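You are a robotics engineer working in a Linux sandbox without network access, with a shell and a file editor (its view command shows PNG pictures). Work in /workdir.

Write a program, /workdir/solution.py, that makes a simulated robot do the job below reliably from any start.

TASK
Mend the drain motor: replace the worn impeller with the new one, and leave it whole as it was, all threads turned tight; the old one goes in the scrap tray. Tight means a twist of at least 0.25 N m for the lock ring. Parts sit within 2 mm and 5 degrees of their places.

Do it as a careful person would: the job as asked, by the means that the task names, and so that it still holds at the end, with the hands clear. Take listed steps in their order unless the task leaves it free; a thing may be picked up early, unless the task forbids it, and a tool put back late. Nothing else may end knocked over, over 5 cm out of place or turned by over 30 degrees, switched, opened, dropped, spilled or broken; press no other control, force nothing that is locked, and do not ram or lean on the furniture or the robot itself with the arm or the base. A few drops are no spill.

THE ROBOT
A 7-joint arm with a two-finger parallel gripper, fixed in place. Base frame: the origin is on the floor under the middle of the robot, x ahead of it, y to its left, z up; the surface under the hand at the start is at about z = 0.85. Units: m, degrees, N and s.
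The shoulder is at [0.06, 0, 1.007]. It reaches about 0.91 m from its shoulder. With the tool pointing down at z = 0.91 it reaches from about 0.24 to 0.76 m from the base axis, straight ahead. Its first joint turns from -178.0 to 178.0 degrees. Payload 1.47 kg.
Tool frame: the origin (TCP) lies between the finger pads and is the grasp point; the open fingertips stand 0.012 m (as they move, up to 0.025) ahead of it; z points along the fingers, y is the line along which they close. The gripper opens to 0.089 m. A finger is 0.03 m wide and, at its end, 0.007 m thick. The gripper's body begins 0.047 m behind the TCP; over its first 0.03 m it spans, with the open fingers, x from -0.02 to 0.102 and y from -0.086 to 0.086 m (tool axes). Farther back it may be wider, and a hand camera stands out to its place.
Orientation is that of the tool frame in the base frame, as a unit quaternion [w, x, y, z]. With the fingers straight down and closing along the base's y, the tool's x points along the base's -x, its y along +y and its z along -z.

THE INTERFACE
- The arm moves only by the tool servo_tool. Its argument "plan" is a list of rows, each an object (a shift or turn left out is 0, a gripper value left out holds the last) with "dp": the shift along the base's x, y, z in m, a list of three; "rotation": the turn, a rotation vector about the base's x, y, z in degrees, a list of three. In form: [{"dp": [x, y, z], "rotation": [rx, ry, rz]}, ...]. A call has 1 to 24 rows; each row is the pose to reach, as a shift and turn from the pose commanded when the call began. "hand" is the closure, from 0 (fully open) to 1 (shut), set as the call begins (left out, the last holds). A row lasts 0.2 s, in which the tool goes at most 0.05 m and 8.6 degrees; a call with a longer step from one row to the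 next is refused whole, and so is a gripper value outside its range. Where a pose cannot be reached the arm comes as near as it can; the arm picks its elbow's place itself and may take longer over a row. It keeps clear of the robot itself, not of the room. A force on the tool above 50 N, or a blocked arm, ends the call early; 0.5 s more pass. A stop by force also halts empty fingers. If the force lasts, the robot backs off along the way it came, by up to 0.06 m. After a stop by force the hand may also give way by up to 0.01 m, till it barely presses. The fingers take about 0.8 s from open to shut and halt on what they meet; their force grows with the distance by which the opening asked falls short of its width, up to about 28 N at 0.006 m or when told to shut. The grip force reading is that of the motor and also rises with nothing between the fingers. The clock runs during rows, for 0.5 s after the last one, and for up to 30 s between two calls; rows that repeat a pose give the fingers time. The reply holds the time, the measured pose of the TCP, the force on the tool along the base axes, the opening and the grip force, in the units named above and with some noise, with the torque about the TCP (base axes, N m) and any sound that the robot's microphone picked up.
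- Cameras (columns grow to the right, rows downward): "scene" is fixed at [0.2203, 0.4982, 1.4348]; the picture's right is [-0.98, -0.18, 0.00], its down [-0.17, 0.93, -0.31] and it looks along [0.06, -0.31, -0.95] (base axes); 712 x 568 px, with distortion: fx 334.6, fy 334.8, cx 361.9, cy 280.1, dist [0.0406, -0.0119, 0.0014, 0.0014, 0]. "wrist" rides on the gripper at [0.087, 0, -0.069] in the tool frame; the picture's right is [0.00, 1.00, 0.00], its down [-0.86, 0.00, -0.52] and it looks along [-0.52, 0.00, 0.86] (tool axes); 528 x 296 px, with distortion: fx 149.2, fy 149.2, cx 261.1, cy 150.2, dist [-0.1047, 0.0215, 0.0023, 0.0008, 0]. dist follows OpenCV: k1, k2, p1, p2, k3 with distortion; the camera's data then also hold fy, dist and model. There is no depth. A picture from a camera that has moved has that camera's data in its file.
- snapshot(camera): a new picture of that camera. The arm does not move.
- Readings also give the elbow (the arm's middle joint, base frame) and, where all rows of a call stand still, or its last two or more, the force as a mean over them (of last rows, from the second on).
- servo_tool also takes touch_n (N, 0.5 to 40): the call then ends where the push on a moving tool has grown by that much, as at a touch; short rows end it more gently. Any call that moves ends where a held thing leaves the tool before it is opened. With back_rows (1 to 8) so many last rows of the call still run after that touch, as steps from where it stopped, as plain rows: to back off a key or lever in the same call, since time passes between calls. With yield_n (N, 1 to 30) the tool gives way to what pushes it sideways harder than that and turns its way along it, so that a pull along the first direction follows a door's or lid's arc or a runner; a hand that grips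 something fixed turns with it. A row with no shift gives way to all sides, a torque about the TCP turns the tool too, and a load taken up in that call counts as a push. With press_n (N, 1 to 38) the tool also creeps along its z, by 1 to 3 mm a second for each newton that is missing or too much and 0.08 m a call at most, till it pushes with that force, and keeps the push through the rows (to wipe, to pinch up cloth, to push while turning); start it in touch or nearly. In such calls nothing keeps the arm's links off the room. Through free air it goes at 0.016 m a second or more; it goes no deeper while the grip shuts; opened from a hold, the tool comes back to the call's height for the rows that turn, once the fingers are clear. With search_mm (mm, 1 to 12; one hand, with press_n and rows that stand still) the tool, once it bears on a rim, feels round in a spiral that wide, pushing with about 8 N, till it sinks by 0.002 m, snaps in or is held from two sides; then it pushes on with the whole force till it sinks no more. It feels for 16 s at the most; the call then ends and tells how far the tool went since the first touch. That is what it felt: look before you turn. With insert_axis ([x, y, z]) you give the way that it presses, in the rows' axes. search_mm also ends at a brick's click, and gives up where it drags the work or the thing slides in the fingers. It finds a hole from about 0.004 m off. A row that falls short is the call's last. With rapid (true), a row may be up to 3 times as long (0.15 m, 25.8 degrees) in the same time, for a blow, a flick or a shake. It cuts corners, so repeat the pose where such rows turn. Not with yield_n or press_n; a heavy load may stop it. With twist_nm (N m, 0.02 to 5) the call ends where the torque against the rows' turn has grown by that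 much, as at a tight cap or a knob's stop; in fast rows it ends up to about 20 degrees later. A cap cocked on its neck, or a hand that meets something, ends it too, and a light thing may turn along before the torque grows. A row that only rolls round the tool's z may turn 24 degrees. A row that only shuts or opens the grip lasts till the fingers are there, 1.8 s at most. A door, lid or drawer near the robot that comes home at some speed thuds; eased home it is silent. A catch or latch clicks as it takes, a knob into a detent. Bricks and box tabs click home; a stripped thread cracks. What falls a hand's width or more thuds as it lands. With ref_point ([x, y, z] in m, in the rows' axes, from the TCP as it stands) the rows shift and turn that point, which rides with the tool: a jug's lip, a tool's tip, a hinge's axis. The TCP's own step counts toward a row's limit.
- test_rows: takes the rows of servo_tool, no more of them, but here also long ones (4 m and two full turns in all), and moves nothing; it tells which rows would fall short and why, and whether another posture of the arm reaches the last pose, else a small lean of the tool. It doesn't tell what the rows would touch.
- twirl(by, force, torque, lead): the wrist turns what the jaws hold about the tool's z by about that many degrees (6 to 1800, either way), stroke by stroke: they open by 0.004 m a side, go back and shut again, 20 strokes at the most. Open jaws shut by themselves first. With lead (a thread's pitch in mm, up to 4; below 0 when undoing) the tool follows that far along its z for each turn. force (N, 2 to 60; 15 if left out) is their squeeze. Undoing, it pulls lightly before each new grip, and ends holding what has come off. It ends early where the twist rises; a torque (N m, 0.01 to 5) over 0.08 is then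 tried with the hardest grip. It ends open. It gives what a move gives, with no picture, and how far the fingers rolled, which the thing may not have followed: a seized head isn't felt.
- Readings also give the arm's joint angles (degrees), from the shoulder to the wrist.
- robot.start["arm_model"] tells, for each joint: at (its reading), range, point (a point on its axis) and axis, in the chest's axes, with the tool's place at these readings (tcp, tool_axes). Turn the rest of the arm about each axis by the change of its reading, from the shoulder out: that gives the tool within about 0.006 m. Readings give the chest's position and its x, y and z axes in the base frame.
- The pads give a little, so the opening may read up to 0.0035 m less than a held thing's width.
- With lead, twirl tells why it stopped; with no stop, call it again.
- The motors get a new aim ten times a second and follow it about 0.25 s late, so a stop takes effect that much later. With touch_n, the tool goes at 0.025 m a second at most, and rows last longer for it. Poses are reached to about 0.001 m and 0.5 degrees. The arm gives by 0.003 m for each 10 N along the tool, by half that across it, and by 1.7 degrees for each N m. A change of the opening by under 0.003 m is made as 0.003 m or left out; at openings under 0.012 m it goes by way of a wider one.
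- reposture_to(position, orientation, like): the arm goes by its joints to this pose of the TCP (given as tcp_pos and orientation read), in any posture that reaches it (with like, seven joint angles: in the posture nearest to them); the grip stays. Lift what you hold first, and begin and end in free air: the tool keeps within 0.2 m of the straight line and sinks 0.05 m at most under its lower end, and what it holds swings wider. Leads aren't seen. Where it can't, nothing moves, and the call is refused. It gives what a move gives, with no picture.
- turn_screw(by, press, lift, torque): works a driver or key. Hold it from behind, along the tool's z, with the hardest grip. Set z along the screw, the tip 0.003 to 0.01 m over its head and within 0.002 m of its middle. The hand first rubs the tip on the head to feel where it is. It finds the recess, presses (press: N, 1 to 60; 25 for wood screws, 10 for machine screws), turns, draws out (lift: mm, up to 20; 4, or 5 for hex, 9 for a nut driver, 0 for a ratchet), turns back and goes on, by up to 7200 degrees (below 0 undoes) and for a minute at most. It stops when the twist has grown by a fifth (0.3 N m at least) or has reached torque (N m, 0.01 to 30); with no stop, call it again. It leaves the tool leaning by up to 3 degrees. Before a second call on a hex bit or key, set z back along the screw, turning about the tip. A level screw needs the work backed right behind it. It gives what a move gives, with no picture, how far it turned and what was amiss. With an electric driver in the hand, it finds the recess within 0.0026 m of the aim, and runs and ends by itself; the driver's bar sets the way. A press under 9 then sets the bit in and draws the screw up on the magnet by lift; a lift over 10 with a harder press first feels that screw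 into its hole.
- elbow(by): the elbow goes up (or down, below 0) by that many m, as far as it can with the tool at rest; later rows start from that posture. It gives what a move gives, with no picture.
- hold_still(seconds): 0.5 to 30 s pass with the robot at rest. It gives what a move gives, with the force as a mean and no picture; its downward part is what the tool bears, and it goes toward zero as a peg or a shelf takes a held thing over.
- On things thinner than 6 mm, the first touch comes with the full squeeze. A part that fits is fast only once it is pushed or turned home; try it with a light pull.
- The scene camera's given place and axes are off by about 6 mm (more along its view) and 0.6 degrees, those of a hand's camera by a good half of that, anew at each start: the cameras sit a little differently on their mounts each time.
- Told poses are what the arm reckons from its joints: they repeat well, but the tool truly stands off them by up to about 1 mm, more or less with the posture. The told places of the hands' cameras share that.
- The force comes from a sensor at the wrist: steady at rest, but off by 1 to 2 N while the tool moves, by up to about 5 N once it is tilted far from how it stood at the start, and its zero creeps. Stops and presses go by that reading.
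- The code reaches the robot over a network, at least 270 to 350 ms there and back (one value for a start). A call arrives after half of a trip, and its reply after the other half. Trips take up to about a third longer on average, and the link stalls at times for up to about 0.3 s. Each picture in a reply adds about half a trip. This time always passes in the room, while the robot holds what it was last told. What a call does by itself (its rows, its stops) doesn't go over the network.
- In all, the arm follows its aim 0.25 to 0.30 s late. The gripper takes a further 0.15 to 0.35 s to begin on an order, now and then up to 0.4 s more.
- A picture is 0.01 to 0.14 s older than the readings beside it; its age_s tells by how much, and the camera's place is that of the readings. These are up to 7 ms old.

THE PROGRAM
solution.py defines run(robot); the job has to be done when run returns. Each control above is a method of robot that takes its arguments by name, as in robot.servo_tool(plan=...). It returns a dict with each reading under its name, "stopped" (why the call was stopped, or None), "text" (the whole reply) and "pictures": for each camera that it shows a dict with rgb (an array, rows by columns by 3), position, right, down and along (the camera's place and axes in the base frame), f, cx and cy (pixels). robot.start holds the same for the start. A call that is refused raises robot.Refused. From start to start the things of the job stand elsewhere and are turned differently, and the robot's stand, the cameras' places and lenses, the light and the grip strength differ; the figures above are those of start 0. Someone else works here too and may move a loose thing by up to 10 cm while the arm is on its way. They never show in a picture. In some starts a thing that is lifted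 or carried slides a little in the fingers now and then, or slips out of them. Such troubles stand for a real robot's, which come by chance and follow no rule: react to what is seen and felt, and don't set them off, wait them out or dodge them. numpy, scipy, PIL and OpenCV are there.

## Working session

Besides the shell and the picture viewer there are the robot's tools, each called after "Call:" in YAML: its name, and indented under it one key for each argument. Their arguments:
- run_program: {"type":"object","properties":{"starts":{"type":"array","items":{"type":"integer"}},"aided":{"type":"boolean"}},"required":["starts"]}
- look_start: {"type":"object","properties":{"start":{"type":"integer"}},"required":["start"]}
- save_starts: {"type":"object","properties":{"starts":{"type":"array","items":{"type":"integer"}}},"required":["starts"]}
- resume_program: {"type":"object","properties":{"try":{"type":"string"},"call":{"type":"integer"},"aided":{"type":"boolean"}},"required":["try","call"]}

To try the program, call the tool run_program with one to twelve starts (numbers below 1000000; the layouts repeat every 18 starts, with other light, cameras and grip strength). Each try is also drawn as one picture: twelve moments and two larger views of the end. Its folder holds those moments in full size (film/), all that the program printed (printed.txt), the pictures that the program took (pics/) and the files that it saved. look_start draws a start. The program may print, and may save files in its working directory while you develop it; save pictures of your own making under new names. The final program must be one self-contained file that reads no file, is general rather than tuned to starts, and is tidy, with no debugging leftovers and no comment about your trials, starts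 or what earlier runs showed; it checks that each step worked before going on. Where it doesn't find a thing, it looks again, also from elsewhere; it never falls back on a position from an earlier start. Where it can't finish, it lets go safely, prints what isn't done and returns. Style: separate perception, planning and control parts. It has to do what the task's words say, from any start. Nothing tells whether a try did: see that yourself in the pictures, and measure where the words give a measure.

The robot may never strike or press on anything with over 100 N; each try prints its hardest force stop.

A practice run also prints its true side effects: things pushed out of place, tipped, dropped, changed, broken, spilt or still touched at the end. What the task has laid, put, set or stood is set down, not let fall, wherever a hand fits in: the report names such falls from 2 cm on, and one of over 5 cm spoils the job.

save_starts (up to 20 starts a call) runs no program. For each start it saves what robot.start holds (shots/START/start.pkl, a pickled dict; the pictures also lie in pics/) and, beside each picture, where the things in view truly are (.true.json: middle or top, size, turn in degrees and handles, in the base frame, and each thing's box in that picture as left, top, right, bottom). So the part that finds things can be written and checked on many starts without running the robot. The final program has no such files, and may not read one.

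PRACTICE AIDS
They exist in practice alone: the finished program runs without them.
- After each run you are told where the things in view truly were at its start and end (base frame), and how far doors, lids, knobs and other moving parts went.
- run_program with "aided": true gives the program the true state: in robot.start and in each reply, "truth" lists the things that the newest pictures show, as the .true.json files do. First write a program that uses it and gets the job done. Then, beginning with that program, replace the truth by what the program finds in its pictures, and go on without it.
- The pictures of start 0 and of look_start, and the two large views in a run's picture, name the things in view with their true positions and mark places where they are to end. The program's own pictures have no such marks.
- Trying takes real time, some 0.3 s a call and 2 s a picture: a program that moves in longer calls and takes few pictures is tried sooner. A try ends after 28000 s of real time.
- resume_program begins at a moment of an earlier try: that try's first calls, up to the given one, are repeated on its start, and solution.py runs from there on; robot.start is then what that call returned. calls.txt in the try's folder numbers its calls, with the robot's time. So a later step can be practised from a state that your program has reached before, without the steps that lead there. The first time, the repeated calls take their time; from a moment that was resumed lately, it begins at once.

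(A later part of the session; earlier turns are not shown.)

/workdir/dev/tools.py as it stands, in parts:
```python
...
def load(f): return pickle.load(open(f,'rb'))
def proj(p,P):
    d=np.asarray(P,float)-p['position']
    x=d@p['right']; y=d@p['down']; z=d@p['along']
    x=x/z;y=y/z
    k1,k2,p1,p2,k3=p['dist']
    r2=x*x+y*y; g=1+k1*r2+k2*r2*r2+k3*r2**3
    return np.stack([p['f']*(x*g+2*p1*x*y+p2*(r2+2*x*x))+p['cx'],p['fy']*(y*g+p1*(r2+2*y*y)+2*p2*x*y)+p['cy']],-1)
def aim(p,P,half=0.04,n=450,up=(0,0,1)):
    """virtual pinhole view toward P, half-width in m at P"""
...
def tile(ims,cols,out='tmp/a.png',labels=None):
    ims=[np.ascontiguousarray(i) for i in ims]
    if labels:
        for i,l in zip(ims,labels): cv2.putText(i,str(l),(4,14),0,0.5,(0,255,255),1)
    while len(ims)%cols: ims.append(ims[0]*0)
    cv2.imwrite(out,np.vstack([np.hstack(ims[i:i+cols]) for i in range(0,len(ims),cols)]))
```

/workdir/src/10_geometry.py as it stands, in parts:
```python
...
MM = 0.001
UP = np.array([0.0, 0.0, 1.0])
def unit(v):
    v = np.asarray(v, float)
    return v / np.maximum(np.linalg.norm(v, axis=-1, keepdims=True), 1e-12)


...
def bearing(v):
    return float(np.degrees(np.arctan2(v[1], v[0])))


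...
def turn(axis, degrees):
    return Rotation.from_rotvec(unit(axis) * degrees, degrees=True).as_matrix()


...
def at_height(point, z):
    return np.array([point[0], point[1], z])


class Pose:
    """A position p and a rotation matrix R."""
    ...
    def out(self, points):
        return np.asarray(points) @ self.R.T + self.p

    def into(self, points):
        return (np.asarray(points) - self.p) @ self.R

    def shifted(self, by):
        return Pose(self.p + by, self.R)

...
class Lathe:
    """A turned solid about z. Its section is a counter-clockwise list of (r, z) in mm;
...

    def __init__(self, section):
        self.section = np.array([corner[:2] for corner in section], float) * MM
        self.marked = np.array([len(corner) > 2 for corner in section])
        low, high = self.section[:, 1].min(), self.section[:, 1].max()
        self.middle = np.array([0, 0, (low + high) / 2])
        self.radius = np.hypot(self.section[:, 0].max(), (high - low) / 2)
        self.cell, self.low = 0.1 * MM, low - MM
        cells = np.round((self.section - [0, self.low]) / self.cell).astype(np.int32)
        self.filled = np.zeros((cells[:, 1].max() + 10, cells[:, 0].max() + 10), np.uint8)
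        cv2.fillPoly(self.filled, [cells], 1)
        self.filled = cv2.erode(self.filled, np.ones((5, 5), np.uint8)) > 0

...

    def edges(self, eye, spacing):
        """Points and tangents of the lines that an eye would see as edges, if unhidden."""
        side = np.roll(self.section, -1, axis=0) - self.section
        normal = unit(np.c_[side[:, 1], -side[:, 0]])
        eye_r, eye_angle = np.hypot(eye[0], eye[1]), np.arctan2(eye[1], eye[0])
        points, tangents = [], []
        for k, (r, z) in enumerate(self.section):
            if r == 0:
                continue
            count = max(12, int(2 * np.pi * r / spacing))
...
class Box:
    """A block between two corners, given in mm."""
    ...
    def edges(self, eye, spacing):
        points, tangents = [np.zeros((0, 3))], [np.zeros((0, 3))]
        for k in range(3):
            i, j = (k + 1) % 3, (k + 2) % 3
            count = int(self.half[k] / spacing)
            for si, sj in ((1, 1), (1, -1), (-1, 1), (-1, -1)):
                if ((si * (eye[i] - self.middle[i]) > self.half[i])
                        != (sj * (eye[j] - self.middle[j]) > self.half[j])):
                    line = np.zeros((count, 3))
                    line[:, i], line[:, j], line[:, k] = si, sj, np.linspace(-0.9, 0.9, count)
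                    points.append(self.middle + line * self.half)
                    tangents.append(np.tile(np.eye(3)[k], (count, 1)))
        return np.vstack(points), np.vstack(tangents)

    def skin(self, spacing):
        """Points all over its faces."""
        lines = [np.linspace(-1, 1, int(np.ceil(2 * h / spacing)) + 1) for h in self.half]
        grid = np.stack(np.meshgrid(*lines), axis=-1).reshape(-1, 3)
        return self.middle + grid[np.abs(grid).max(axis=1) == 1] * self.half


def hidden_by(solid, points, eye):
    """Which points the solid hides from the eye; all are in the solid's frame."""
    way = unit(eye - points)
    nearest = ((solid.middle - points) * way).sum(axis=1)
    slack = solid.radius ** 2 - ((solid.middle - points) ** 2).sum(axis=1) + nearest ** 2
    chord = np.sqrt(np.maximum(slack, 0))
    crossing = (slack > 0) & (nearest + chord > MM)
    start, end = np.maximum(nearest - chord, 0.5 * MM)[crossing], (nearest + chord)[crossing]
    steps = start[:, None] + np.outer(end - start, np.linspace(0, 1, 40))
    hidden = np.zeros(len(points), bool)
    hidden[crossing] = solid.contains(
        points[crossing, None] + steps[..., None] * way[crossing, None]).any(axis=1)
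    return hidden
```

View /workdir/tmp/a.png

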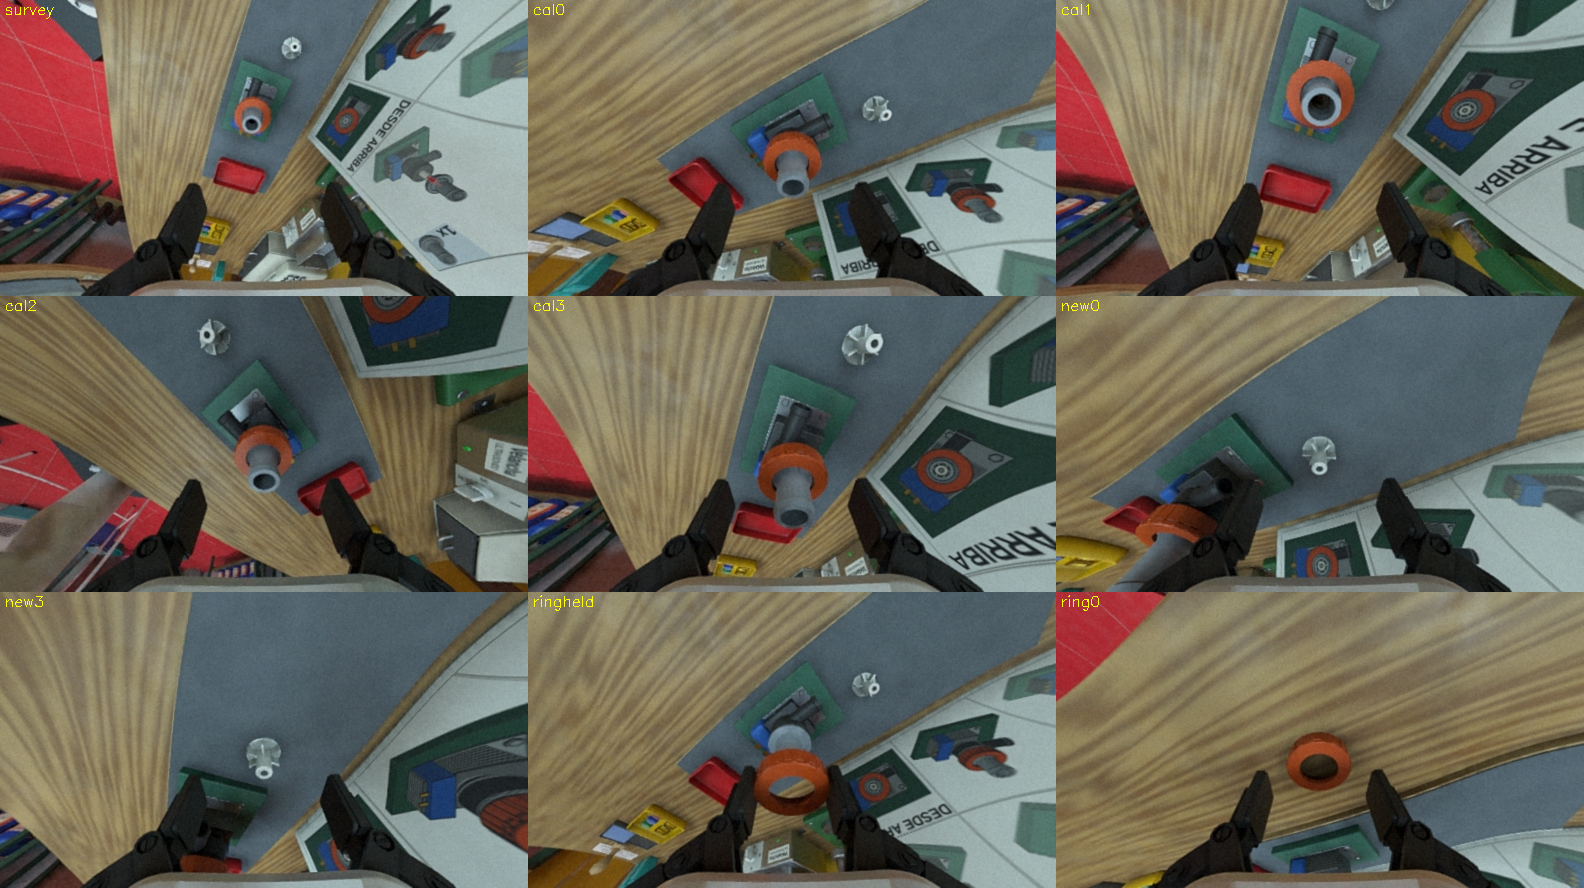

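```bash
cd /workdir; cat dev/e7.py | head -70; echo ------; cat dev/e8.py | head -60; python - <<'E'
import sys,glob; sys.path.insert(0,'dev')
from tools import *
from scipy.spatial.transform import Rotation as Rot
np.set_printoptions(precision=2,suppress=True,linewidth=170)
al=np.array([-0.5172,0,0.8558]); M=np.array([[0,1,0],np.cross(al,[0,1,0]),al]).T
for s in (1,2,5):
    D=[];E=[]
    for f in sorted(glob.glob(f'runs/012_start{s}/*.pkl')):
        p=load(f); q=p['q']; R=Rot.from_quat([*q[1:],q[0]]).as_matrix()
        C=np.array([p['right'],p['down'],p['along']]).T
        D.append((p['position']-(p['tcp']+R@[0.087,0,-0.069]))*1000)
        E.append(Rot.from_matrix(C@(R@M).T).as_rotvec(degrees=True))
    D=np.array(D);E=np.array(E)
    print(s,D.mean(0),D.std(0),E.mean(0),E.std(0),np.abs(E-E.mean(0)).max(0))
print(p['q'],p['tcp'],p['position'],p['right'])
for s in range(18):
    st=load(f'shots/{s}/start.pkl'); print(s,st['tcp_pos'],st['orientation'],st['joint angles'])
E
```

```text
def run(robot):
    a = Arm(robot)
    a.say(); tr(a,'lock ring')
    for k in range(3):
        rep=a.note(robot.twirl(by=1200, force=28, torque=0.35, lead=3)); short(rep); a.sync()
        a.snap(f't{k}'); tr(a,'lock ring','pump cover','drain motor body')
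        if 'stopped' in rep['text']: break
    a.grip(0.0)
    for k in range(8):
        rep=a.note(robot.servo_tool(plan=[{'rotation':[0,0,-1.0]}]*3)); short(rep); a.snap('x'); tr(a,'lock ring','drain motor body')
------
import time
def quat_of(R):
    q=Rot.from_matrix(R).as_quat(); return [float(q[3]),*map(float,q[:3])]
def brief(rep,tag=''):
    R=quat_R(rep['orientation']); yaw=np.degrees(np.arctan2(-R[1,0],-R[0,0]))
    print(tag,'t',rep['time'],rep['tcp_pos'],'yaw %.1f'%yaw,'F',rep.get('mean force',rep['force']),'T',rep['ft_torque'],'w',rep['gripper_width'],'j',np.round(rep['joint angles']).astype(int).tolist(),(rep['stopped'] or '')[:70], [l for l in rep['text'].split('\n') if l.startswith(('sound','heard'))])
def run(robot):
    a = Arm(robot)
    m = np.array(a.truth['lock ring']['centre']); imp = np.array(a.truth['new impeller']['centre'])
    az=np.degrees(np.arctan2(m[1],m[0]-0.06))
    P=np.array([0.06+0.45*np.cos(np.radians(az)),0.45*np.sin(np.radians(az)),1.1])
    rep=a.note(robot.reposture_to(position=P.tolist(),orientation=quat_of(down_R(-20)),like=[az,5,0,90,0,85,az+20-180])); brief(rep,'rep'); a.sync()
    a.snap('survey')
    k=0
    for yaw,z,off in [(-20,1.05,0),(25,1.0,0),(-20,0.995,0.06),(-75,1.0,0),(-110,1.02,0.0),(-20,0.96,0)]:
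        o=off*np.array([np.cos(np.radians(yaw)),np.sin(np.radians(yaw))])
        a.move([*(m[:2]+o),max(z,1.0)],down_R(yaw)); brief(a.move([*(m[:2]+o),z],hold=1)); a.snap(f'cal{k}'); k+=1
    a.move([*m[:2],0.975]); a.grip(0.036); rep=a.move([*m[:2],0.955],step=0.001,touch_n=2); brief(rep,'touch'); brief(a.note(robot.hold_still(seconds=0.5)))
    a.move([*m[:2],0.975]); a.grip(0.068); 
    a.move([*m[:2],0.950],down_R(-75)); brief(a.grip(0))
    for k in range(8):
        brief(a.move(R=down_R(-75+(k+1)*1.5),hold=2)); 
    a.snap('x'); tr(a,'lock ring','drain motor body')
    z=0.950; yaw=-63; tot=12
    for k in range(10):
        d=35-yaw; z+=d/360*0.003; tot+=d
        brief(a.move([*m[:2],z],down_R(35),rstep=8.5,hold=2),f'stroke {tot}')
        a.snap(f's{k}'); tr(a,'lock ring','drain motor body')
        if tot>700:
            rep=a.move([*m[:2],z+0.004],step=0.001,touch_n=3,hold=2); brief(rep,'pull')
            if not rep['stopped']: break
            a.move([*m[:2],z],down_R(35))
        a.grip(0.066); brief(a.move(R=down_R(-75),rstep=23,hold=1),'back'); yaw=-75; brief(a.grip(0),'grip')
1 [-1.58 -0.78  0.13] [0.21 0.22 0.18] [-0.05  0.06 -0.01] [0.04 0.04 0.05] [0.13 0.09 0.1 ]
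2 [0.14 1.71 0.1 ] [0.18 0.28 0.19] [ 0.09 -0.    0.01] [0.05 0.04 0.05] [0.1  0.08 0.1 ]
5 [0.04 1.61 0.19] [0.29 0.25 0.16] [0.03 0.09 0.03] [0.04 0.06 0.05] [0.11 0.18 0.13]
[-0.002, 0.021, 1.0, 0.0] [0.5042, 0.1929, 0.9369] [0.42 0.2  1.01] [0.04 1.   0.  ]
0 [0.3524, 0.3003, 1.1171] [0.0, 0.0, 1.0, 0.0] [44.2, -10.8, 1.4, 103.9, 0.2, 86.9, -134.5]
1 [0.4479, -0.119, 1.1885] [0.0, -0.002, 1.0, 0.001] [-114.0, -38.7, 58.3, 87.7, 34.9, 111.1, 131.5]
2 [0.3703, 0.0319, 1.2197] [0.0, 0.0, 1.0, 0.0] [92.9, -46.4, -39.7, 94.6, -32.3, 120.0, -134.4]
3 [0.0915, 0.3952, 1.1528] [0.0, 0.0, 1.0, 0.0] [85.3, -13.5, 0.1, 100.4, 0.0, 93.1, -94.6]
4 [0.3236, 0.3313, 1.1526] [0.0, -0.001, 1.0, 0.0] [50.0, -8.5, 1.3, 95.5, 0.2, 92.9, -128.8]
5 [0.391, 0.0057, 1.1661] [0.0, -0.001, 1.0, 0.0] [86.3, -50.1, -43.1, 104.8, -34.4, 112.1, -139.3]
6 [0.2511, 0.4069, 1.1538] [0.0, 0.0, 1.0, 0.001] [63.5, -3.2, 1.2, 89.7, 0.1, 93.4, -115.2]
7 [0.1419, 0.3651, 1.2118] [0.0, 0.0, 1.0, 0.0] [76.7, -13.5, 0.5, 90.2, 0.1, 103.3, -102.8]
8 [0.324, 0.1791, 1.191] [0.0, 0.0, 1.0, 0.0] [58.1, -26.7, -15.7, 103.8, -7.1, 102.0, -137.5]
9 [0.3855, 0.1037, 1.1898] [0.0, 0.0, 1.0, 0.0] [87.0, -35.3, -41.6, 99.5, -23.6, 107.0, -136.2]
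10 [0.1271, 0.3343, 1.1406] [0.0, 0.0, 1.0, 0.0] [78.3, -24.5, 0.3, 112.0, 0.1, 92.5, -101.5]
11 [0.2034, 0.3347, 1.209] [0.0, -0.001, 1.0, 0.0] [66.6, -15.6, 0.1, 92.6, 0.0, 103.0, -113.3]
12 [0.459, -0.0648, 1.2007] [0.0, 0.0, 1.0, -0.001] [-109.7, -40.2, 57.8, 84.5, 36.8, 114.4, 138.1]
13 [0.3346, 0.3132, 1.1867] [-0.001, 0.001, 1.0, -0.001] [48.4, -7.4, 0.3, 88.5, 0.0, 99.0, -131.2]
14 [0.2975, 0.1188, 1.193] [0.0, 0.0, 1.0, 0.0] [62.3, -37.9, -19.0, 109.2, -12.0, 106.8, -136.5]
15 [0.3454, 0.111, 1.2227] [0.0, 0.0, 1.0, 0.0] [71.3, -31.0, -29.1, 96.9, -15.5, 110.1, -139.7]
16 [0.2018, 0.3328, 1.2162] [0.0, 0.0, 1.0, 0.0] [65.2, -15.4, 1.3, 91.0, 0.4, 104.3, -113.5]
17 [0.3757, 0.11, 1.1334] [0.002, 0.001, 1.0, 0.0] [67.5, -33.5, -32.3, 113.9, -17.3, 94.9, -141.7]
```

```bash
cd /workdir; python - <<'E'
import sys,glob; sys.path.insert(0,'dev')
from tools import *
ims=[];L=[]
for s,n,t,h in [(1,'cal3','pump cover',.045),(1,'cov0','pump cover',.035),(5,'cov2','pump cover',.035),(1,'ring0','lock ring',.04),(1,'wornon0','worn impeller',.04),(1,'shaft0',None,.04),(1,'new0','new impeller',.028),(2,'new2','new impeller',.028),(5,'covon0','pump cover',.045),(5,'shaft2',None,.04),(5,'newheld','new impeller',.028),(5,'worntray','worn impeller',.04)]:
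    p=load(f'runs/012_start{s}/{n}.pkl')
    c=p['truth'][t]['centre'] if t else [*p['truth']['drain motor body']['centre'][:2],0.93]
    ims.append(aim(p,c,h,380)); L.append(f'{s} {n}')
tile(ims,4,labels=L)
E
```

```text
(no output)
```

View /workdir/tmp/a.png

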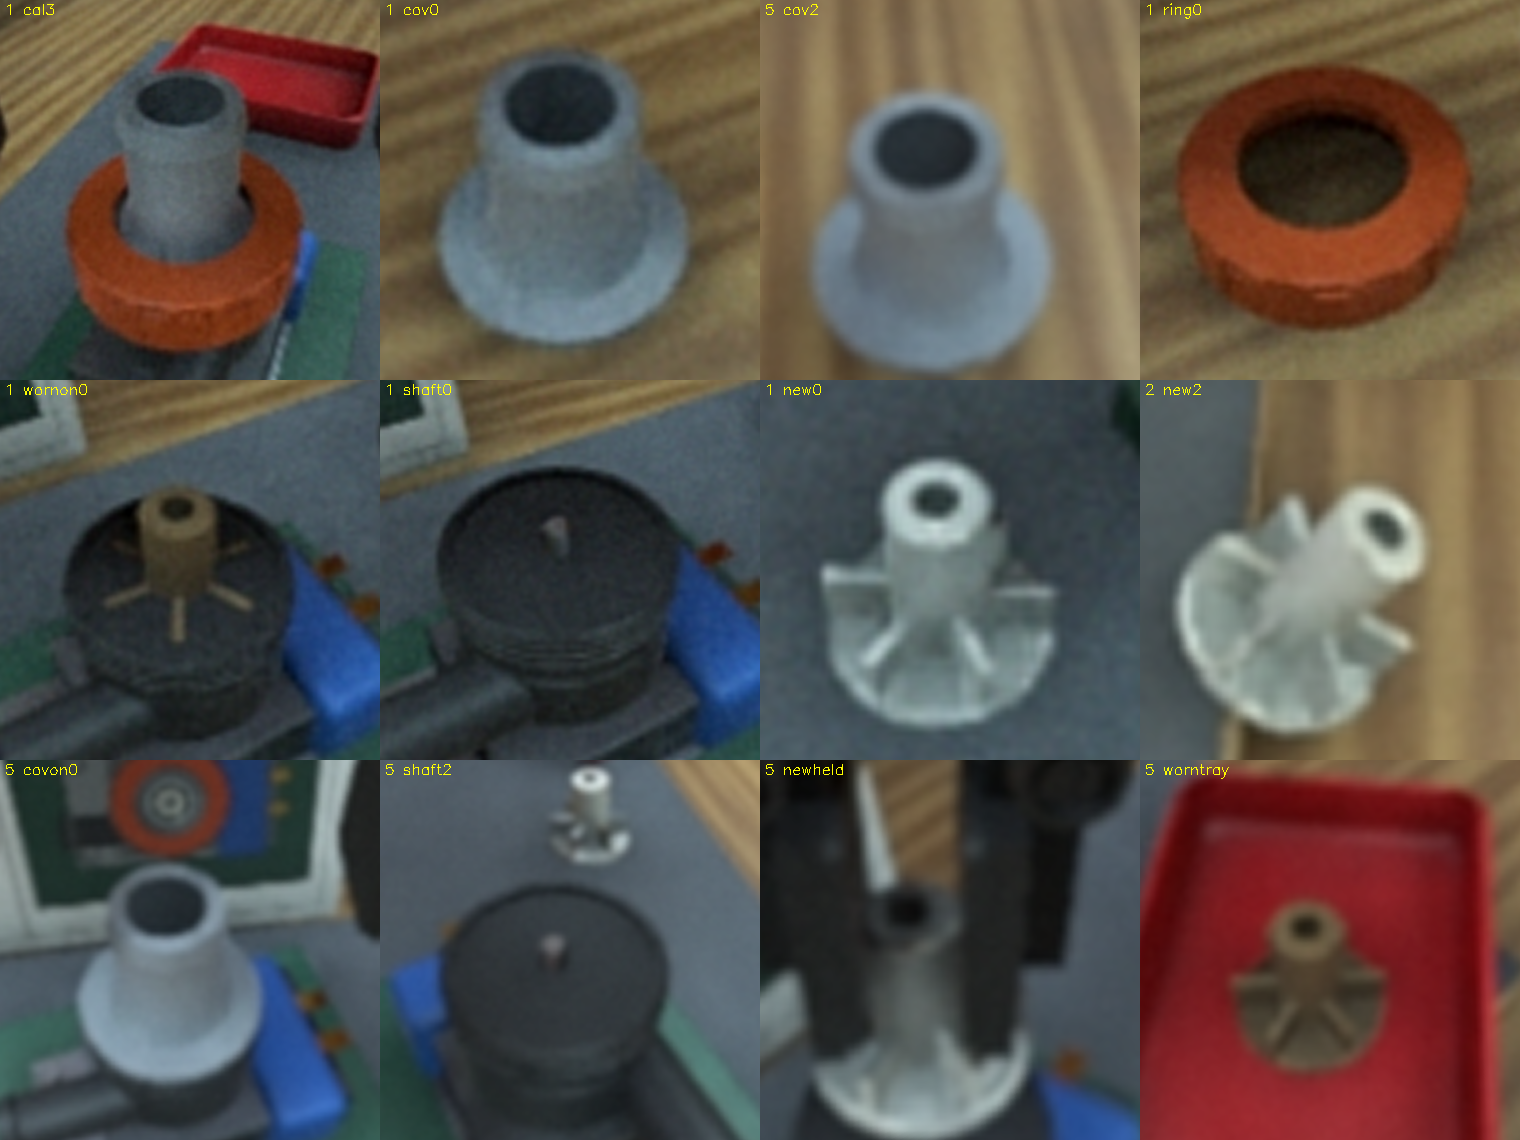

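```bash
cd /workdir; python - <<'E'
import sys,glob,json; sys.path.insert(0,'dev')
from tools import *
np.set_printoptions(precision=2,suppress=True,linewidth=170)
def hd(y): return np.array([np.cos(np.radians(y)),np.sin(np.radians(y)),0])
res={}
def samp(p,P):
    uv=proj(p,P).round().astype(int); ok=(uv[:,0]>=0)&(uv[:,0]<528)&(uv[:,1]>=0)&(uv[:,1]<180)
    if ok.sum()<3: return None
    return np.median(p['rgb'][uv[ok,1],uv[ok,0]],0)
def add(n,c,g):
    if c is not None: res.setdefault(n,[]).append([np.log((c[0]+4)/(c[1]+4)),np.log((c[2]+4)/(c[1]+4)),np.log(c.max()/g)])
rng=np.random.default_rng(0)
for s in range(18):
    st=load(f'shots/{s}/start.pkl'); p=st['pictures']['wrist']
    T={t['name']:t for f in glob.glob(f'shots/{s}/pics/*.true.json') for t in json.load(open(f))['things']}
    def rect(t,xs,ys,z):
        c=np.array(t.get('centre',t.get('top'))); c[2]=z
        return c+np.outer(xs,hd(t['yaw']))+np.outer(ys,hd(t['yaw']+90))
    b=T['drain motor board']; u=rng.uniform(-1,1,(2,300))
    L=np.log(p['rgb']+4.0); a=L[...,0]-L[...,1]; bb=L[...,2]-L[...,1]
    wm=(abs(a-0.15)<0.15)&(abs(bb+0.33)<0.18); g=np.median(p['rgb'].max(2)[wm])
    add('woodmask',np.median(p['rgb'][wm],0),160)
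    add('wood',samp(p,rect(b,u[0]*.28,-.17+u[1]*.06,.85)),g)
    add('board',samp(p,rect(b,u[0]*.28,u[1]*.09,.861)),g)
    add('base',samp(p,rect(T['drain motor body'],u[0]*.065,np.sign(u[1])*.042,.869)),g)
    add('tray',samp(p,rect(T['scrap tray'],u[0]*.03,u[1]*.05,.875)),g)
    ph=u[0]*np.pi
    add('ring',samp(p,rect(T['lock ring'],.022*np.cos(ph),.022*np.sin(ph),.9435)),g)
    add('new',samp(p,rect(T['new impeller'],u[0]*.008,u[1]*.008,.872)),g)
    add('leaflet',samp(p,rect(T['leaflet'],u[0]*.2,u[1]*0,.997)),g)
for s in (1,2,5):
  for n,t,r,dz in [('cov0','pump cover',.018,-.012),('cov2','pump cover',.018,-.012),('cov1','pump cover',.018,-.012),('worntray','worn impeller',.008,-0.005),('new0','new impeller',.008,-0.005),('new2','new impeller',.008,-0.005),('ring0','lock ring',.022,.008)]:
    p=load(f'runs/012_start{s}/{n}.pkl'); L=np.log(p['rgb']+4.0); a=L[...,0]-L[...,1]; bb=L[...,2]-L[...,1]
    wm=(abs(a-0.15)<0.15)&(abs(bb+0.33)<0.18); g=np.median(p['rgb'].max(2)[wm])
    tt=p['truth'][t]; add('close '+t,samp(p,rect(tt,r*np.cos(ph),r*np.sin(ph),tt['centre'][2]+dz)),g)
for n,v in res.items():
    v=np.array(v); print(n.ljust(20),len(v),'med',np.median(v,0),'min',v.min(0),'max',v.max(0))
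w=np.array(res['woodmask']); print(w[:,:2].T); print(np.array(res['board'])[:,:2].T)
E
```

```text
Traceback (most recent call last):
  File "<stdin>", line 19, in <module>
KeyError: 'drain motor board'
```

```bash
cd /workdir; cat > tmp/col.py <<'E'
import sys,glob,json; sys.path.insert(0,'dev')
from tools import *
np.set_printoptions(precision=2,suppress=True,linewidth=170)
def hd(y): return np.array([np.cos(np.radians(y)),np.sin(np.radians(y)),0])
res={}
def samp(p,P):
    uv=proj(p,P).round().astype(int); ok=(uv[:,0]>=0)&(uv[:,0]<528)&(uv[:,1]>=0)&(uv[:,1]<180)
    if ok.sum()<3: return None
    return np.median(p['rgb'][uv[ok,1],uv[ok,0]],0)
def add(n,c,g):
    if c is not None: res.setdefault(n,[]).append([np.log((c[0]+4)/(c[1]+4)),np.log((c[2]+4)/(c[1]+4)),np.log(c.max()/g)])
rng=np.random.default_rng(0)
def rect(t,xs,ys,z):
    c=np.array(t.get('centre',t.get('top'))); c[2]=z
    return c+np.outer(xs,hd(t['yaw']))+np.outer(ys,hd(t['yaw']+90))
for s in range(18):
  try:
    st=load(f'shots/{s}/start.pkl'); p=st['pictures']['wrist']
    T={t['name']:t for f in glob.glob(f'shots/{s}/pics/*.true.json') for t in json.load(open(f))['things']}
    u=rng.uniform(-1,1,(2,300));ph=u[0]*np.pi
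    L=np.log(p['rgb']+4.0); a=L[...,0]-L[...,1]; bb=L[...,2]-L[...,1]
    wm=(abs(a-0.15)<0.15)&(abs(bb+0.33)<0.18); g=np.median(p['rgb'].max(2)[wm])
    add('woodmask',np.median(p['rgb'][wm],0),160)
    add('base',samp(p,rect(T['drain motor body'],u[0]*.065,np.sign(u[1])*.042,.869)),g)
    add('tray',samp(p,rect(T['scrap tray'],u[0]*.03,u[1]*.05,.875)),g)
    add('ring',samp(p,rect(T['lock ring'],.022*np.cos(ph),.022*np.sin(ph),.9435)),g)
    add('new',samp(p,rect(T['new impeller'],u[0]*.008,u[1]*.008,.872)),g)
    b=T['drain motor board']
    add('wood',samp(p,rect(b,u[0]*.28,-.17+u[1]*.06,.85)),g)
    add('board',samp(p,rect(b,u[0]*.28,u[1]*.09,.861)),g)
    add('leaflet',samp(p,rect(T['leaflet'],u[0]*.2,u[1]*0,.997)),g)
  except KeyError as e: print(s,e)
for s in (1,2,5):
  for n,t,r,dz in [('cov0','pump cover',.018,-.012),('cov2','pump cover',.018,-.012),('cov1','pump cover',.018,-.012),('worntray','worn impeller',.008,-0.005),('new0','new impeller',.008,-0.005),('new2','new impeller',.008,-0.005),('ring0','lock ring',.022,.008)]:
    p=load(f'runs/012_start{s}/{n}.pkl'); L=np.log(p['rgb']+4.0); a=L[...,0]-L[...,1]; bb=L[...,2]-L[...,1]
    wm=(abs(a-0.15)<0.15)&(abs(bb+0.33)<0.18); g=np.median(p['rgb'].max(2)[wm])
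    tt=p['truth'][t]; add('close '+t,samp(p,rect(tt,r*np.cos(ph),r*np.sin(ph),tt['centre'][2]+dz)),g)
for n,v in res.items():
    v=np.array(v); print(n.ljust(20),len(v),'med',np.median(v,0),'min',v.min(0),'max',v.max(0))
w=np.array(res['woodmask']); print(w[:,:2].T); print(np.array(res['board'])[:,:2].T)
E
python tmp/col.py
```

```text
1 'drain motor board'
2 'scrap tray'
3 'scrap tray'
5 'drain motor board'
7 'scrap tray'
8 'leaflet'
9 'drain motor board'
10 'scrap tray'
11 'scrap tray'
12 'scrap tray'
13 'scrap tray'
14 'leaflet'
15 'scrap tray'
16 'scrap tray'
17 'leaflet'
woodmask             18 med [ 0.15 -0.34 -0.05] min [ 0.12 -0.37 -0.4 ] max [ 0.19 -0.31  0.17]
base                 18 med [-0.45 -0.1  -0.49] min [-0.54 -0.16 -0.57] max [-0.32 -0.05 -0.29]
tray                 7 med [1.42 0.11 0.15] min [1.3  0.05 0.09] max [1.5  0.16 0.17]
ring                 9 med [ 0.53 -0.31  0.01] min [ 0.45 -0.48 -0.08] max [ 0.67 -0.19  0.14]
new                  9 med [-0.09 -0.02 -0.01] min [-0.13 -0.07 -0.2 ] max [0.   0.   0.11]
wood                 6 med [ 0.14 -0.33  0.05] min [ 0.13 -0.35  0.02] max [ 0.17 -0.3   0.06]
board                6 med [-0.1   0.06 -0.32] min [-0.14  0.04 -0.37] max [-0.07  0.08 -0.29]
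leaflet              3 med [-0.2  -0.1  -0.18] min [-0.26 -0.12 -0.31] max [-0.13 -0.06 -0.06]
close pump cover     9 med [-0.12  0.05 -0.07] min [-0.18  0.01 -0.31] max [-0.06  0.09  0.12]
close worn impeller  3 med [ 0.18 -0.3  -0.66] min [ 0.16 -0.33 -0.72] max [ 0.37 -0.29 -0.48]
close new impeller   6 med [-0.1  -0.01 -0.02] min [-0.15 -0.05 -0.09] max [-0.05 -0.01  0.06]
close lock ring      3 med [ 0.77 -0.61 -0.08] min [ 0.62 -0.66 -0.2 ] max [ 0.85 -0.52  0.12]
[[ 0.14  0.12  0.18  0.16  0.14  0.15  0.15  0.14  0.17  0.14  0.12  0.13  0.16  0.16  0.15  0.16  0.15  0.19]
 [-0.35 -0.33 -0.37 -0.35 -0.34 -0.32 -0.33 -0.33 -0.36 -0.35 -0.34 -0.31 -0.37 -0.31 -0.34 -0.31 -0.36 -0.34]]
[[-0.1  -0.14 -0.13 -0.09 -0.11 -0.07]
 [ 0.04  0.04  0.07  0.06  0.08  0.05]]
```

```bash
cd /workdir; python - <<'E'
s=open('src/10_geometry.py').read()
s=s.replace('''    def __init__(self, section):
        self.section = np.array([corner[:2] for corner in section], float) * MM
''','''    def __init__(self, section, lift=0.0):
        self.section = np.array([corner[:2] for corner in section], float) * MM + [0, lift]
''')
s=s.replace('''                if ((si * (eye[i] - self.middle[i]) > self.half[i])
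                        != (sj * (eye[j] - self.middle[j]) > self.half[j])):''','''                if ((si * (eye[i] - self.middle[i]) > self.half[i])
                        != (sj * (eye[j] - self.middle[j]) > self.half[j])):''')
s=s.replace('''    def skin(self, spacing):
        """Points all over its faces."""''','''    def distance(self, points):
        beyond = np.abs(points - self.middle) - self.half
        return np.linalg.norm(np.maximum(beyond, 0), axis=-1) + np.minimum(beyond.max(axis=-1), 0)

    def skin(self, spacing):
        """Points all over its faces."""''')
s=s.replace('''    def edges(self, eye, spacing):
        """Points and tangents of the lines that an eye would see as edges, if unhidden."""''','''    def skin(self, spacing):
        """Points round each corner of the section."""
        a = np.linspace(0, 2 * np.pi, int(2 * np.pi * self.section[:, 0].max() / spacing) + 1)
        return np.vstack([np.c_[r * np.cos(a), r * np.sin(a), z + 0 * a] for r, z in self.section])

    def edges(self, eye, spacing):
        """Points and tangents of the lines that an eye would see as edges, if unhidden."""''')
s=s.replace("np.linspace(0, 1, 40)","np.linspace(0, 1, 60)")
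s+='''

class Shape:
    """The solids of one thing. The rough ones show no edges, they only hide others."""

    def __init__(self, solids, rough=()):
        self.solids, self.rough = list(solids), list(rough)
        self.skin = np.vstack([solid.skin(8 * MM) for solid in self.solids + self.rough])
        self.bounds = Box(self.skin.min(axis=0) / MM, self.skin.max(axis=0) / MM)

    def edges(self, pose, eye, spacing):
        """Points and tangents, in its own frame, of the edges that the eye sees."""
        eye = pose.into(eye)
        points, tangents = map(np.vstack, zip(*(s.edges(eye, spacing) for s in self.solids)))
        for solid in self.solids + self.rough:
            shown = ~hidden_by(solid, points, eye)
            points, tangents = points[shown], tangents[shown]
        return points, tangents

    def resting(self, R, floor):
        """Its pose when turned by R, with its middle over a point of the floor that bears it."""
        middle = R @ self.bounds.middle
        return Pose(floor - at_height(middle, (self.skin @ R[2]).min()), R)
'''
open('src/10_geometry.py','w').write(s)
E
cat > src/15_things.py <<'E'


# The things of the job. Each has its origin in the middle of its foot.

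RING_SECTION = [(24.2, 0), (27.9, 0), (27.9, 16.2), (27.2, 17, True), (16.8, 17, True),
                (16.8, 12), (24.2, 12)]
COVER_SECTION = [(17, 0), (19.5, 0), (19.5, 4.5), (23.6, 4.5), (23.6, 7.5), (16.2, 7.5),
                 (11.8, 17), (11.8, 35.5), (12.7, 37), (12.7, 40), (11.6, 42.5),
                 (8.7, 42.5, True), (8.7, 17)]
IMPELLER_SECTION = [(3.1, 0, True), (17, 0), (17, 2), (6.9, 2), (6.9, 31, True), (3.1, 31, True)]
VANES_SECTION = [(7.5, 2), (16, 2), (16, 11), (7.5, 11)]
HUB_SECTION = [(3.1, 14), (6.9, 14), (6.9, 31, True), (3.1, 31, True)]
HOUSING_SECTION = [(0, 66), (23.6, 66), (23.6, 74.5), (0, 74.5)]
BASE = Box((-70, -50, 0), (70, 50, 8))
WINDING = Box((-55, -33, 8), (55, 33, 50))
BOARD = Box((-280, -95, -11), (280, 95, 0))
TRAY = Box((-40, -60, 0), (40, 60, 22))
TRAY_FLOOR = 4 * MM


class Part:
    """A loose, round part: how it looks, where it sits on the motor and how it is held."""

    def __init__(self, name, section, colour, seat, grip_height, grip_width, rough=(), tilts=()):
        self.name, self.colour, self.tilts = name, colour, tilts
        self.seat, self.grip_height = seat * MM, grip_height * MM
        self.grip_width = grip_width * MM
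        self.shape = Shape([Lathe(section)], [Lathe(extra) for extra in rough])
        self.seated = Lathe(section, self.seat)


RING = Part("lock ring", RING_SECTION, "orange", 65.5, 1.0, 55, tilts=(20, 90, 180))
COVER = Part("pump cover", COVER_SECTION, "pale", 70, 21, 24.5, tilts=(25, 108))
WORN = Part("worn impeller", IMPELLER_SECTION, "brown", 62, 16.5, 13.5, [VANES_SECTION], (30, 109, 180))
NEW = Part("new impeller", IMPELLER_SECTION, "white", 62, 16.5, 13.5, [VANES_SECTION], (30, 109, 180))


def motor_shape(parts):
    """The motor as it looks with these parts on it."""
    solids = [BASE] + [part.seated for part in parts if part in (RING, COVER)]
    if COVER not in parts:
        solids.append(Lathe(HOUSING_SECTION))
        if parts:
            solids.append(Lathe(HUB_SECTION, NEW.seat))
    return Shape(solids, [WINDING])


def finger_reach(opening):
    """How far the fingertips stand ahead of the TCP."""
    return float(np.interp(opening / MM, [0, 13, 25, 40, 56, 70, 89],
                           [24.7, 25.4, 25.4, 24.4, 22.2, 19.0, 12.4])) * MM


def hand_boxes(opening):
    """The fingers, the gripper's body and the camera, in the tool frame."""
    tip, inner = finger_reach(opening) / MM, opening / MM / 2
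    boxes = [Box((-20, -50, -77), (30, 50, -47))]
    for side in (-1, 1):
        for half, outer, near, far in ((15, 7, tip - 45, tip), (12, 13, tip - 45, tip - 12),
                                       (17, 18, tip - 55, tip - 38), (17, 42, -77, tip - 55)):
            boxes.append(Box((-half, side * inner, near), (half, side * (inner + outer), far)))
    return boxes


CAMERA_BODY = Box((30, -25, -100), (102, 25, -55))
WRIST_BODY = Box((-48, -48, -260), (48, 48, -77))
E
cat > src/20_perception.py <<'E'


# ======================================================================================
# Perception
# ======================================================================================

# Ranges of log(red/green), log(blue/green) and log brightness, with the bench's wood as measure.
COLOURS = {
    "wood": ((0.02, 0.32), (-0.58, -0.17), (-0.7, 0.4)),
    "grey": ((-0.24, 0.01), (-0.03, 0.18), (-0.75, -0.14)),
    "green": ((-0.9, -0.27), (-0.25, 0.03), (-1.0, -0.05)),
    "orange": ((0.42, 1.2), (-1.0, -0.18), (-1.0, 0.6)),
    "red": ((0.95, 3.0), (-0.15, 0.5), (-1.0, 0.6)),
    "pale": ((-0.28, 0.05), (-0.1, 0.2), (-0.5, 0.7)),
    "white": ((-0.26, 0.06), (-0.16, 0.09), (-0.3, 0.8)),
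    "brown": ((0.03, 0.45), (-0.62, -0.14), (-1.3, 0.0)),
}
WOOD_TINT = np.array([0.15, -0.34])


class View:
    """One picture, with the pose of the camera that took it."""

    def __init__(self, picture, camera):
        self.camera = camera
        self.focal = np.array([picture["f"], picture.get("fy", picture["f"])])
        self.centre = np.array([picture["cx"], picture["cy"]])
        self.dist = np.array(picture.get("dist", np.zeros(5)), float)
        self.rgb = cv2.GaussianBlur(picture["rgb"].astype(np.float32), (0, 0), 0.55)
        self.clear = np.ones(self.rgb.shape[:2], np.float32)
        self.tones = self._tones()
        self.grain, self.noise = self._grain()

    def _tones(self):
        log = np.log(cv2.GaussianBlur(self.rgb, (0, 0), 0.6) + 4)
        tones = np.dstack([log[..., 0] - log[..., 1], log[..., 2] - log[..., 1], log.max(axis=2)])
        wood = (np.abs(tones[..., :2] - WOOD_TINT) < 0.17).all(axis=2)
        measure = np.median(tones[wood], axis=0) if wood.mean() > 0.02 else [*WOOD_TINT, 5.0]
        return (tones - measure + [*WOOD_TINT, 0]).astype(np.float32)

    def _grain(self):
        """The direction of the edge at each pixel, as the cosine and sine of twice its angle."""
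        dx, dy = (cv2.Scharr(self.rgb, -1, *order) / 32 for order in ((1, 0), (0, 1)))
        xx, yy, xy = (dx * dx).sum(axis=2), (dy * dy).sum(axis=2), (dx * dy).sum(axis=2)
        noise = np.sqrt(np.percentile(xx + yy, 25))
        power = xx + yy + (2 * noise) ** 2 + (0.04 * self.rgb.mean()) ** 2
        return np.dstack([(xx - yy) / power, 2 * xy / power]).astype(np.float32), noise

    def project(self, points, camera=None):
        seen = (camera or self.camera).into(points)
        x, y = (np.clip(seen[..., k] / np.maximum(seen[..., 2], 1e-3), -4, 4) for k in (0, 1))
        k1, k2, p1, p2, k3 = self.dist
        r2 = x * x + y * y
        bend = 1 + r2 * (k1 + r2 * (k2 + r2 * k3))
        return np.stack([x * bend + 2 * p1 * x * y + p2 * (r2 + 2 * x * x),
                         y * bend + p1 * (r2 + 2 * y * y) + 2 * p2 * x * y],
                        axis=-1) * self.focal + self.centre

    @staticmethod
    def sample(image, pixels, method=cv2.INTER_LINEAR):
        grid = np.clip(pixels, -9, 9999).astype(np.float32).reshape(-1, pixels.shape[-2], 2)
        return cv2.remap(image, grid, None, method).reshape(pixels.shape[:-1] + image.shape[2:])

    def mask(self, points):
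        """Disregards what lies behind a body, given as points on it."""
        points = points[self.camera.into(points)[:, 2] > 5 * MM]
        if len(points) > 2:
            hull = cv2.convexHull(np.round(self.project(points)).astype(np.int32))
            cv2.fillConvexPoly(self.clear, hull, 0)
            cv2.polylines(self.clear, [hull], True, 0, 3)

    def shows(self, colour):
        """An image that is 1 where the picture has that colour."""
        low, high = np.array(COLOURS[colour], np.float32).T
        return np.clip(0.5 + np.minimum(self.tones - low, high - self.tones).min(axis=2) / 0.06, 0, 1)

    def outline(self, shape, pose, spacing=1.5):
        """A shape's visible edge points, so many pixels apart, and their normals in the picture."""
        distance = np.linalg.norm(pose.out(shape.bounds.middle) - self.camera.p)
        points, tangents = shape.edges(pose, self.camera.p, spacing * distance / self.focal[0])
        along = unit(self.project(pose.out(points + 0.1 * MM * tangents))
                     - self.project(pose.out(points)))
        return points, np.c_[-along[:, 1], along[:, 0]]

    def agreement(self, points, normals):
        """For each point, how well the picture has an edge with that normal: -1 to 1."""
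        pixels = self.project(points)
        doubled = np.c_[normals[:, 0] ** 2 - normals[:, 1] ** 2, 2 * normals.prod(axis=1)]
        clear = self.sample(self.clear, pixels)
        return (self.sample(self.grain, pixels) * doubled).sum(axis=-1) * clear, clear

    def nearest_edges(self, pixels, normals, reach):
        """Where the picture has an edge along each normal, and how much to trust it."""
        steps = np.arange(-reach - 1, reach + 1.01, 0.25)
        sideways = np.c_[normals[:, 1], -normals[:, 0]]
        lines = pixels[:, None] + steps[:, None] * normals[:, None]
        profile = sum(self.sample(self.rgb, lines + k * sideways[:, None], cv2.INTER_CUBIC)
                      for k in (-0.8, 0, 0.8)) / 3
        slope, steps = np.linalg.norm(profile[:, 4:] - profile[:, :-4], axis=2), steps[2:-2]
        before, here, after = slope[:, :-2], slope[:, 1:-1], slope[:, 2:]
        merit = here * (here >= before) * (here >= after) * np.exp(-(steps[1:-1] / reach) ** 2)
        best = np.arange(len(pixels)), merit.argmax(axis=1)
        before, here, after = before[best], here[best], after[best]
        offset = steps[1:-1][best[1]] + 0.125 * (before - after) / np.minimum(
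            before - 2 * here + after, -1e-6)
        trust = here ** 2 / (here ** 2 + (4 * self.noise + 4) ** 2) * (merit[best] > 0)
        trust *= self.sample(self.clear, lines).min(axis=1) > 0.99
        return pixels + np.clip(offset, -reach, reach)[:, None] * normals, trust


def match(views, shape, pose):
    """How well the pictures bear out a shape at a pose: about 0.6 if it is there, 0 if not."""
    agreed = seen = whole = 0.0
    for view in views:
        points, normals = view.outline(shape, pose)
        if len(points):
            agreement, clear = view.agreement(pose.out(points), normals)
            agreed, seen, whole = agreed + agreement.sum(), seen + clear.sum(), whole + len(points)
    return float(agreed / max(seen, 0.5 * whole, 1))


def nudged(pose, step):
    """A pose shifted by step[:3] (mm) and turned about its own axes by step[3:] (degrees)."""
    return Pose(pose.p + step[:3] * MM,
                pose.R @ Rotation.from_rotvec(step[3:], degrees=True).as_matrix())


def fit(views, shape, pose, slack, mount_slack=(0,) * 6, reaches=(2.5, 2, 1.5, 1.2)):
    """Lays a shape's edges on those of the pictures. The slacks tell how far the pose and the
    camera's mount may be off, as in nudged. Gives the pose and the correction of the mount."""
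    slack = np.array([*slack, *mount_slack], float)
    free = slack > 0

    def unpack(x):
        step = np.zeros(12)
        step[free] = x * slack[free]
        return nudged(pose, step[:6]), nudged(Pose([0, 0, 0]), step[6:])

    def misfit(x, pairs):
        place, mount = unpack(x)
        gaps = [((view.project(place.out(points), view.camera @ mount) - targets) * normals).sum(1)
                for view, points, normals, targets, _ in pairs]
        gaps, trust = np.concatenate(gaps), np.concatenate([pair[-1] for pair in pairs])
        return np.r_[np.sign(gaps) * np.sqrt(trust * np.log1p((gaps / 0.5) ** 2)), x]

    x = np.zeros(free.sum())
    for reach in reaches:
        place, mount = unpack(x)
        pairs = []
        for view in views:
            points, normals = view.outline(shape, place)
            if len(points):
                pixels = view.project(place.out(points), view.camera @ mount)
                pairs.append((view, points, normals, *view.nearest_edges(pixels, normals, reach)))
        if pairs:
            x = least_squares(misfit, x, args=(pairs,), method="lm", max_nfev=8 * len(x)).x
    return unpack(x)
E
cat > dev/build.sh <<'E'
#!/bin/bash
# build.sh [dev]  -> solution.py
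cd /workdir
cat src/*.py > dev/sol.py
if [ "$1" = dev ]; then cat dev/sol.py dev/hook.py > solution.py; elif [ "$1" = final ]; then cp dev/sol.py solution.py; fi
E
chmod +x dev/build.sh; dev/build.sh
cat > dev/vis.py <<'E'
import sys; sys.path.insert(0,'/workdir/dev')
from tools import *
from sol import *
import time
np.set_printoptions(precision=2,suppress=True,linewidth=170)
AL=unit([-0.5172,0,0.8558]); NOM=Pose([0.087,0,-0.069],np.array([[0,1,0],np.cross(AL,[0,1,0]),AL]).T)
def mk(p,corr=None):
    C=np.array([p['right'],p['down'],p['along']]).T
    tool=Pose(p['tcp'],C@NOM.R.T); cam=tool@NOM
    if corr is not None: cam=cam@corr
    v=View(p,cam); v.tool=tool
    for b in hand_boxes(p['width']): v.mask(tool.out(b.skin(0.01)))
    return v
def over(v,items,P,half=0.04,n=380,dots=True):
    P=np.asarray(P,float); e=v.camera.p; a=unit(P-e); r=np.cross(a,UP)
    if np.linalg.norm(r)<0.15: r=-v.camera.R[:,0]+a*(a@v.camera.R[:,0])
    r=unit(r); d=np.cross(a,r); t=np.linspace(-half,half,n); X,Y=np.meshgrid(t,t)
    uv=v.project(P+X[...,None]*r+Y[...,None]*d)
    im=v.sample(v.rgb,uv,cv2.INTER_CUBIC)*(0.6+0.4*v.sample(v.clear,uv))[...,None]
    im=np.clip(im*170/np.percentile(v.rgb,90),0,255).astype(np.uint8)[...,::-1].copy()
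    D=np.linalg.norm(P-e)
    for sh,pose in items:
        pts,_=v.outline(sh,pose,2.0); w=pose.out(pts)-e; w=w/(w@a)[:,None]*D
        for x,y in zip(w@r,w@d): cv2.circle(im,(int((x/half+1)/2*(n-1)*8),int((y/half+1)/2*(n-1)*8)),8,(0,255,255),-1,cv2.LINE_AA,3)
    return im
def tpose(t):
    return Pose([*t['centre'][:2],t['foot_top_z'][0]],turn(UP,t['yaw']))
E
cat > tmp/t1.py <<'E'
import sys; sys.path.insert(0,'dev')
from vis import *
ims=[];CORR={}
for s in (1,2,5):
    P=[load(f'runs/012_start{s}/cal{k}.pkl') for k in range(4)]
    V=[mk(p) for p in P]; sh=motor_shape([WORN,COVER,RING]); t=tpose(P[0]['truth']['drain motor body'])
    t0=time.time()
    pose,corr=fit(V,sh,t.shifted(np.array([1,-1,0])*MM),(10,10,0,0,0,5),(3,3,3,0.5,0.5,0.5),(4,3,2.5,2,1.5,1.2,1.2))
    CORR[s]=corr,pose
    V=[mk(p,corr) for p in P]
    print(s,time.time()-t0,(pose.p-t.p)/MM,bearing(pose.R[:,0]),bearing(t.R[:,0]),corr.p/MM,Rotation.from_matrix(corr.R).as_rotvec(degrees=True),[round(match([v],sh,pose),2) for v in V])
    for v in V:
        q,_=fit([v],sh,pose,(10,10,0,0,0,5)); b,_=fit([v],Shape([BASE],[WINDING,COVER.seated,RING.seated]),pose,(10,10,0,0,0,5)); r,_=fit([v],Shape([RING.seated],[COVER.seated]),pose,(10,10,0,0,0,0)); c,_=fit([v],Shape([COVER.seated],[RING.seated]),pose,(10,10,0,0,0,0))
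        print('   all',v.tool.R.T[:2]@(q.p-pose.p)/MM,'base',v.tool.R.T[:2]@(b.p-pose.p)/MM,'ring',v.tool.R.T[:2]@(r.p-pose.p)/MM,'cover',v.tool.R.T[:2]@(c.p-pose.p)/MM)
    ims+=[over(V[k],[(sh,pose)],pose.p+[0,0,z],h,500) for k,z,h in [(0,.05,.1),(3,.09,.042),(1,.09,.042)]]
pickle.dump(CORR,open('tmp/corr.pkl','wb'))
tile(ims,3)
E
python tmp/t1.py
```

```text
1 0.7139220237731934 [-0.08  1.1   0.  ] -43.49777269506319 -43.99999999999999 [-2.14 -1.26  5.1 ] [0.12 0.4  0.25] [0.69, 0.78, 0.67, 0.69]
   all [ 0.12 -0.03] base [-1.16 -0.25] ring [ 0.31 -0.02] cover [-0.18 -0.01]
   all [-0.18  0.01] base [-0.29  0.26] ring [ 0.03 -0.11] cover [-0.66  0.08]
   all [ 0.1  -0.11] base [-1.61 -0.79] ring [ 0.27 -0.17] cover [-0.07 -0.01]
   all [0.04 0.09] base [-1.18  0.11] ring [0.15 0.04] cover [0.03 0.12]
2 0.6340563297271729 [0.29 0.21 0.  ] -30.068880172298325 -31.0 [0.36 0.73 2.88] [-0.19  0.08 -0.6 ] [0.75, 0.84, 0.75, 0.73]
   all [0.16 0.11] base [ 0.22 -0.42] ring [0.16 0.14] cover [-0.03  0.08]
   all [-0.16  0.02] base [-0.58  0.4 ] ring [0.04 0.01] cover [-0.57 -0.03]
   all [ 0.25 -0.02] base [-1.2  0.6] ring [ 0.34 -0.04] cover [ 0.03 -0.01]
   all [-0.06 -0.05] base [-1.1   0.52] ring [ 0.1  -0.03] cover [-0.06 -0.05]
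5 0.8298468589782715 [-0.33  0.2   0.  ] -34.78128557632651 -35.0 [-3.67  4.31 -2.24] [ 0.1   0.22 -0.09] [0.75, 0.83, 0.75, 0.71]
   all [0.26 0.01] base [ 0.77 -0.51] ring [0.26 0.04] cover [-0.33  0.13]
   all [-0.23 -0.02] base [-0.36  0.28] ring [-0.05 -0.06] cover [-0.81  0.05]
   all [ 0.12 -0.08] base [-0.9   0.13] ring [ 0.35 -0.11] cover [-0.05  0.02]
   all [0.06 0.03] base [-0.45 -0.05] ring [0.26 0.01] cover [-0.12  0.04]
```

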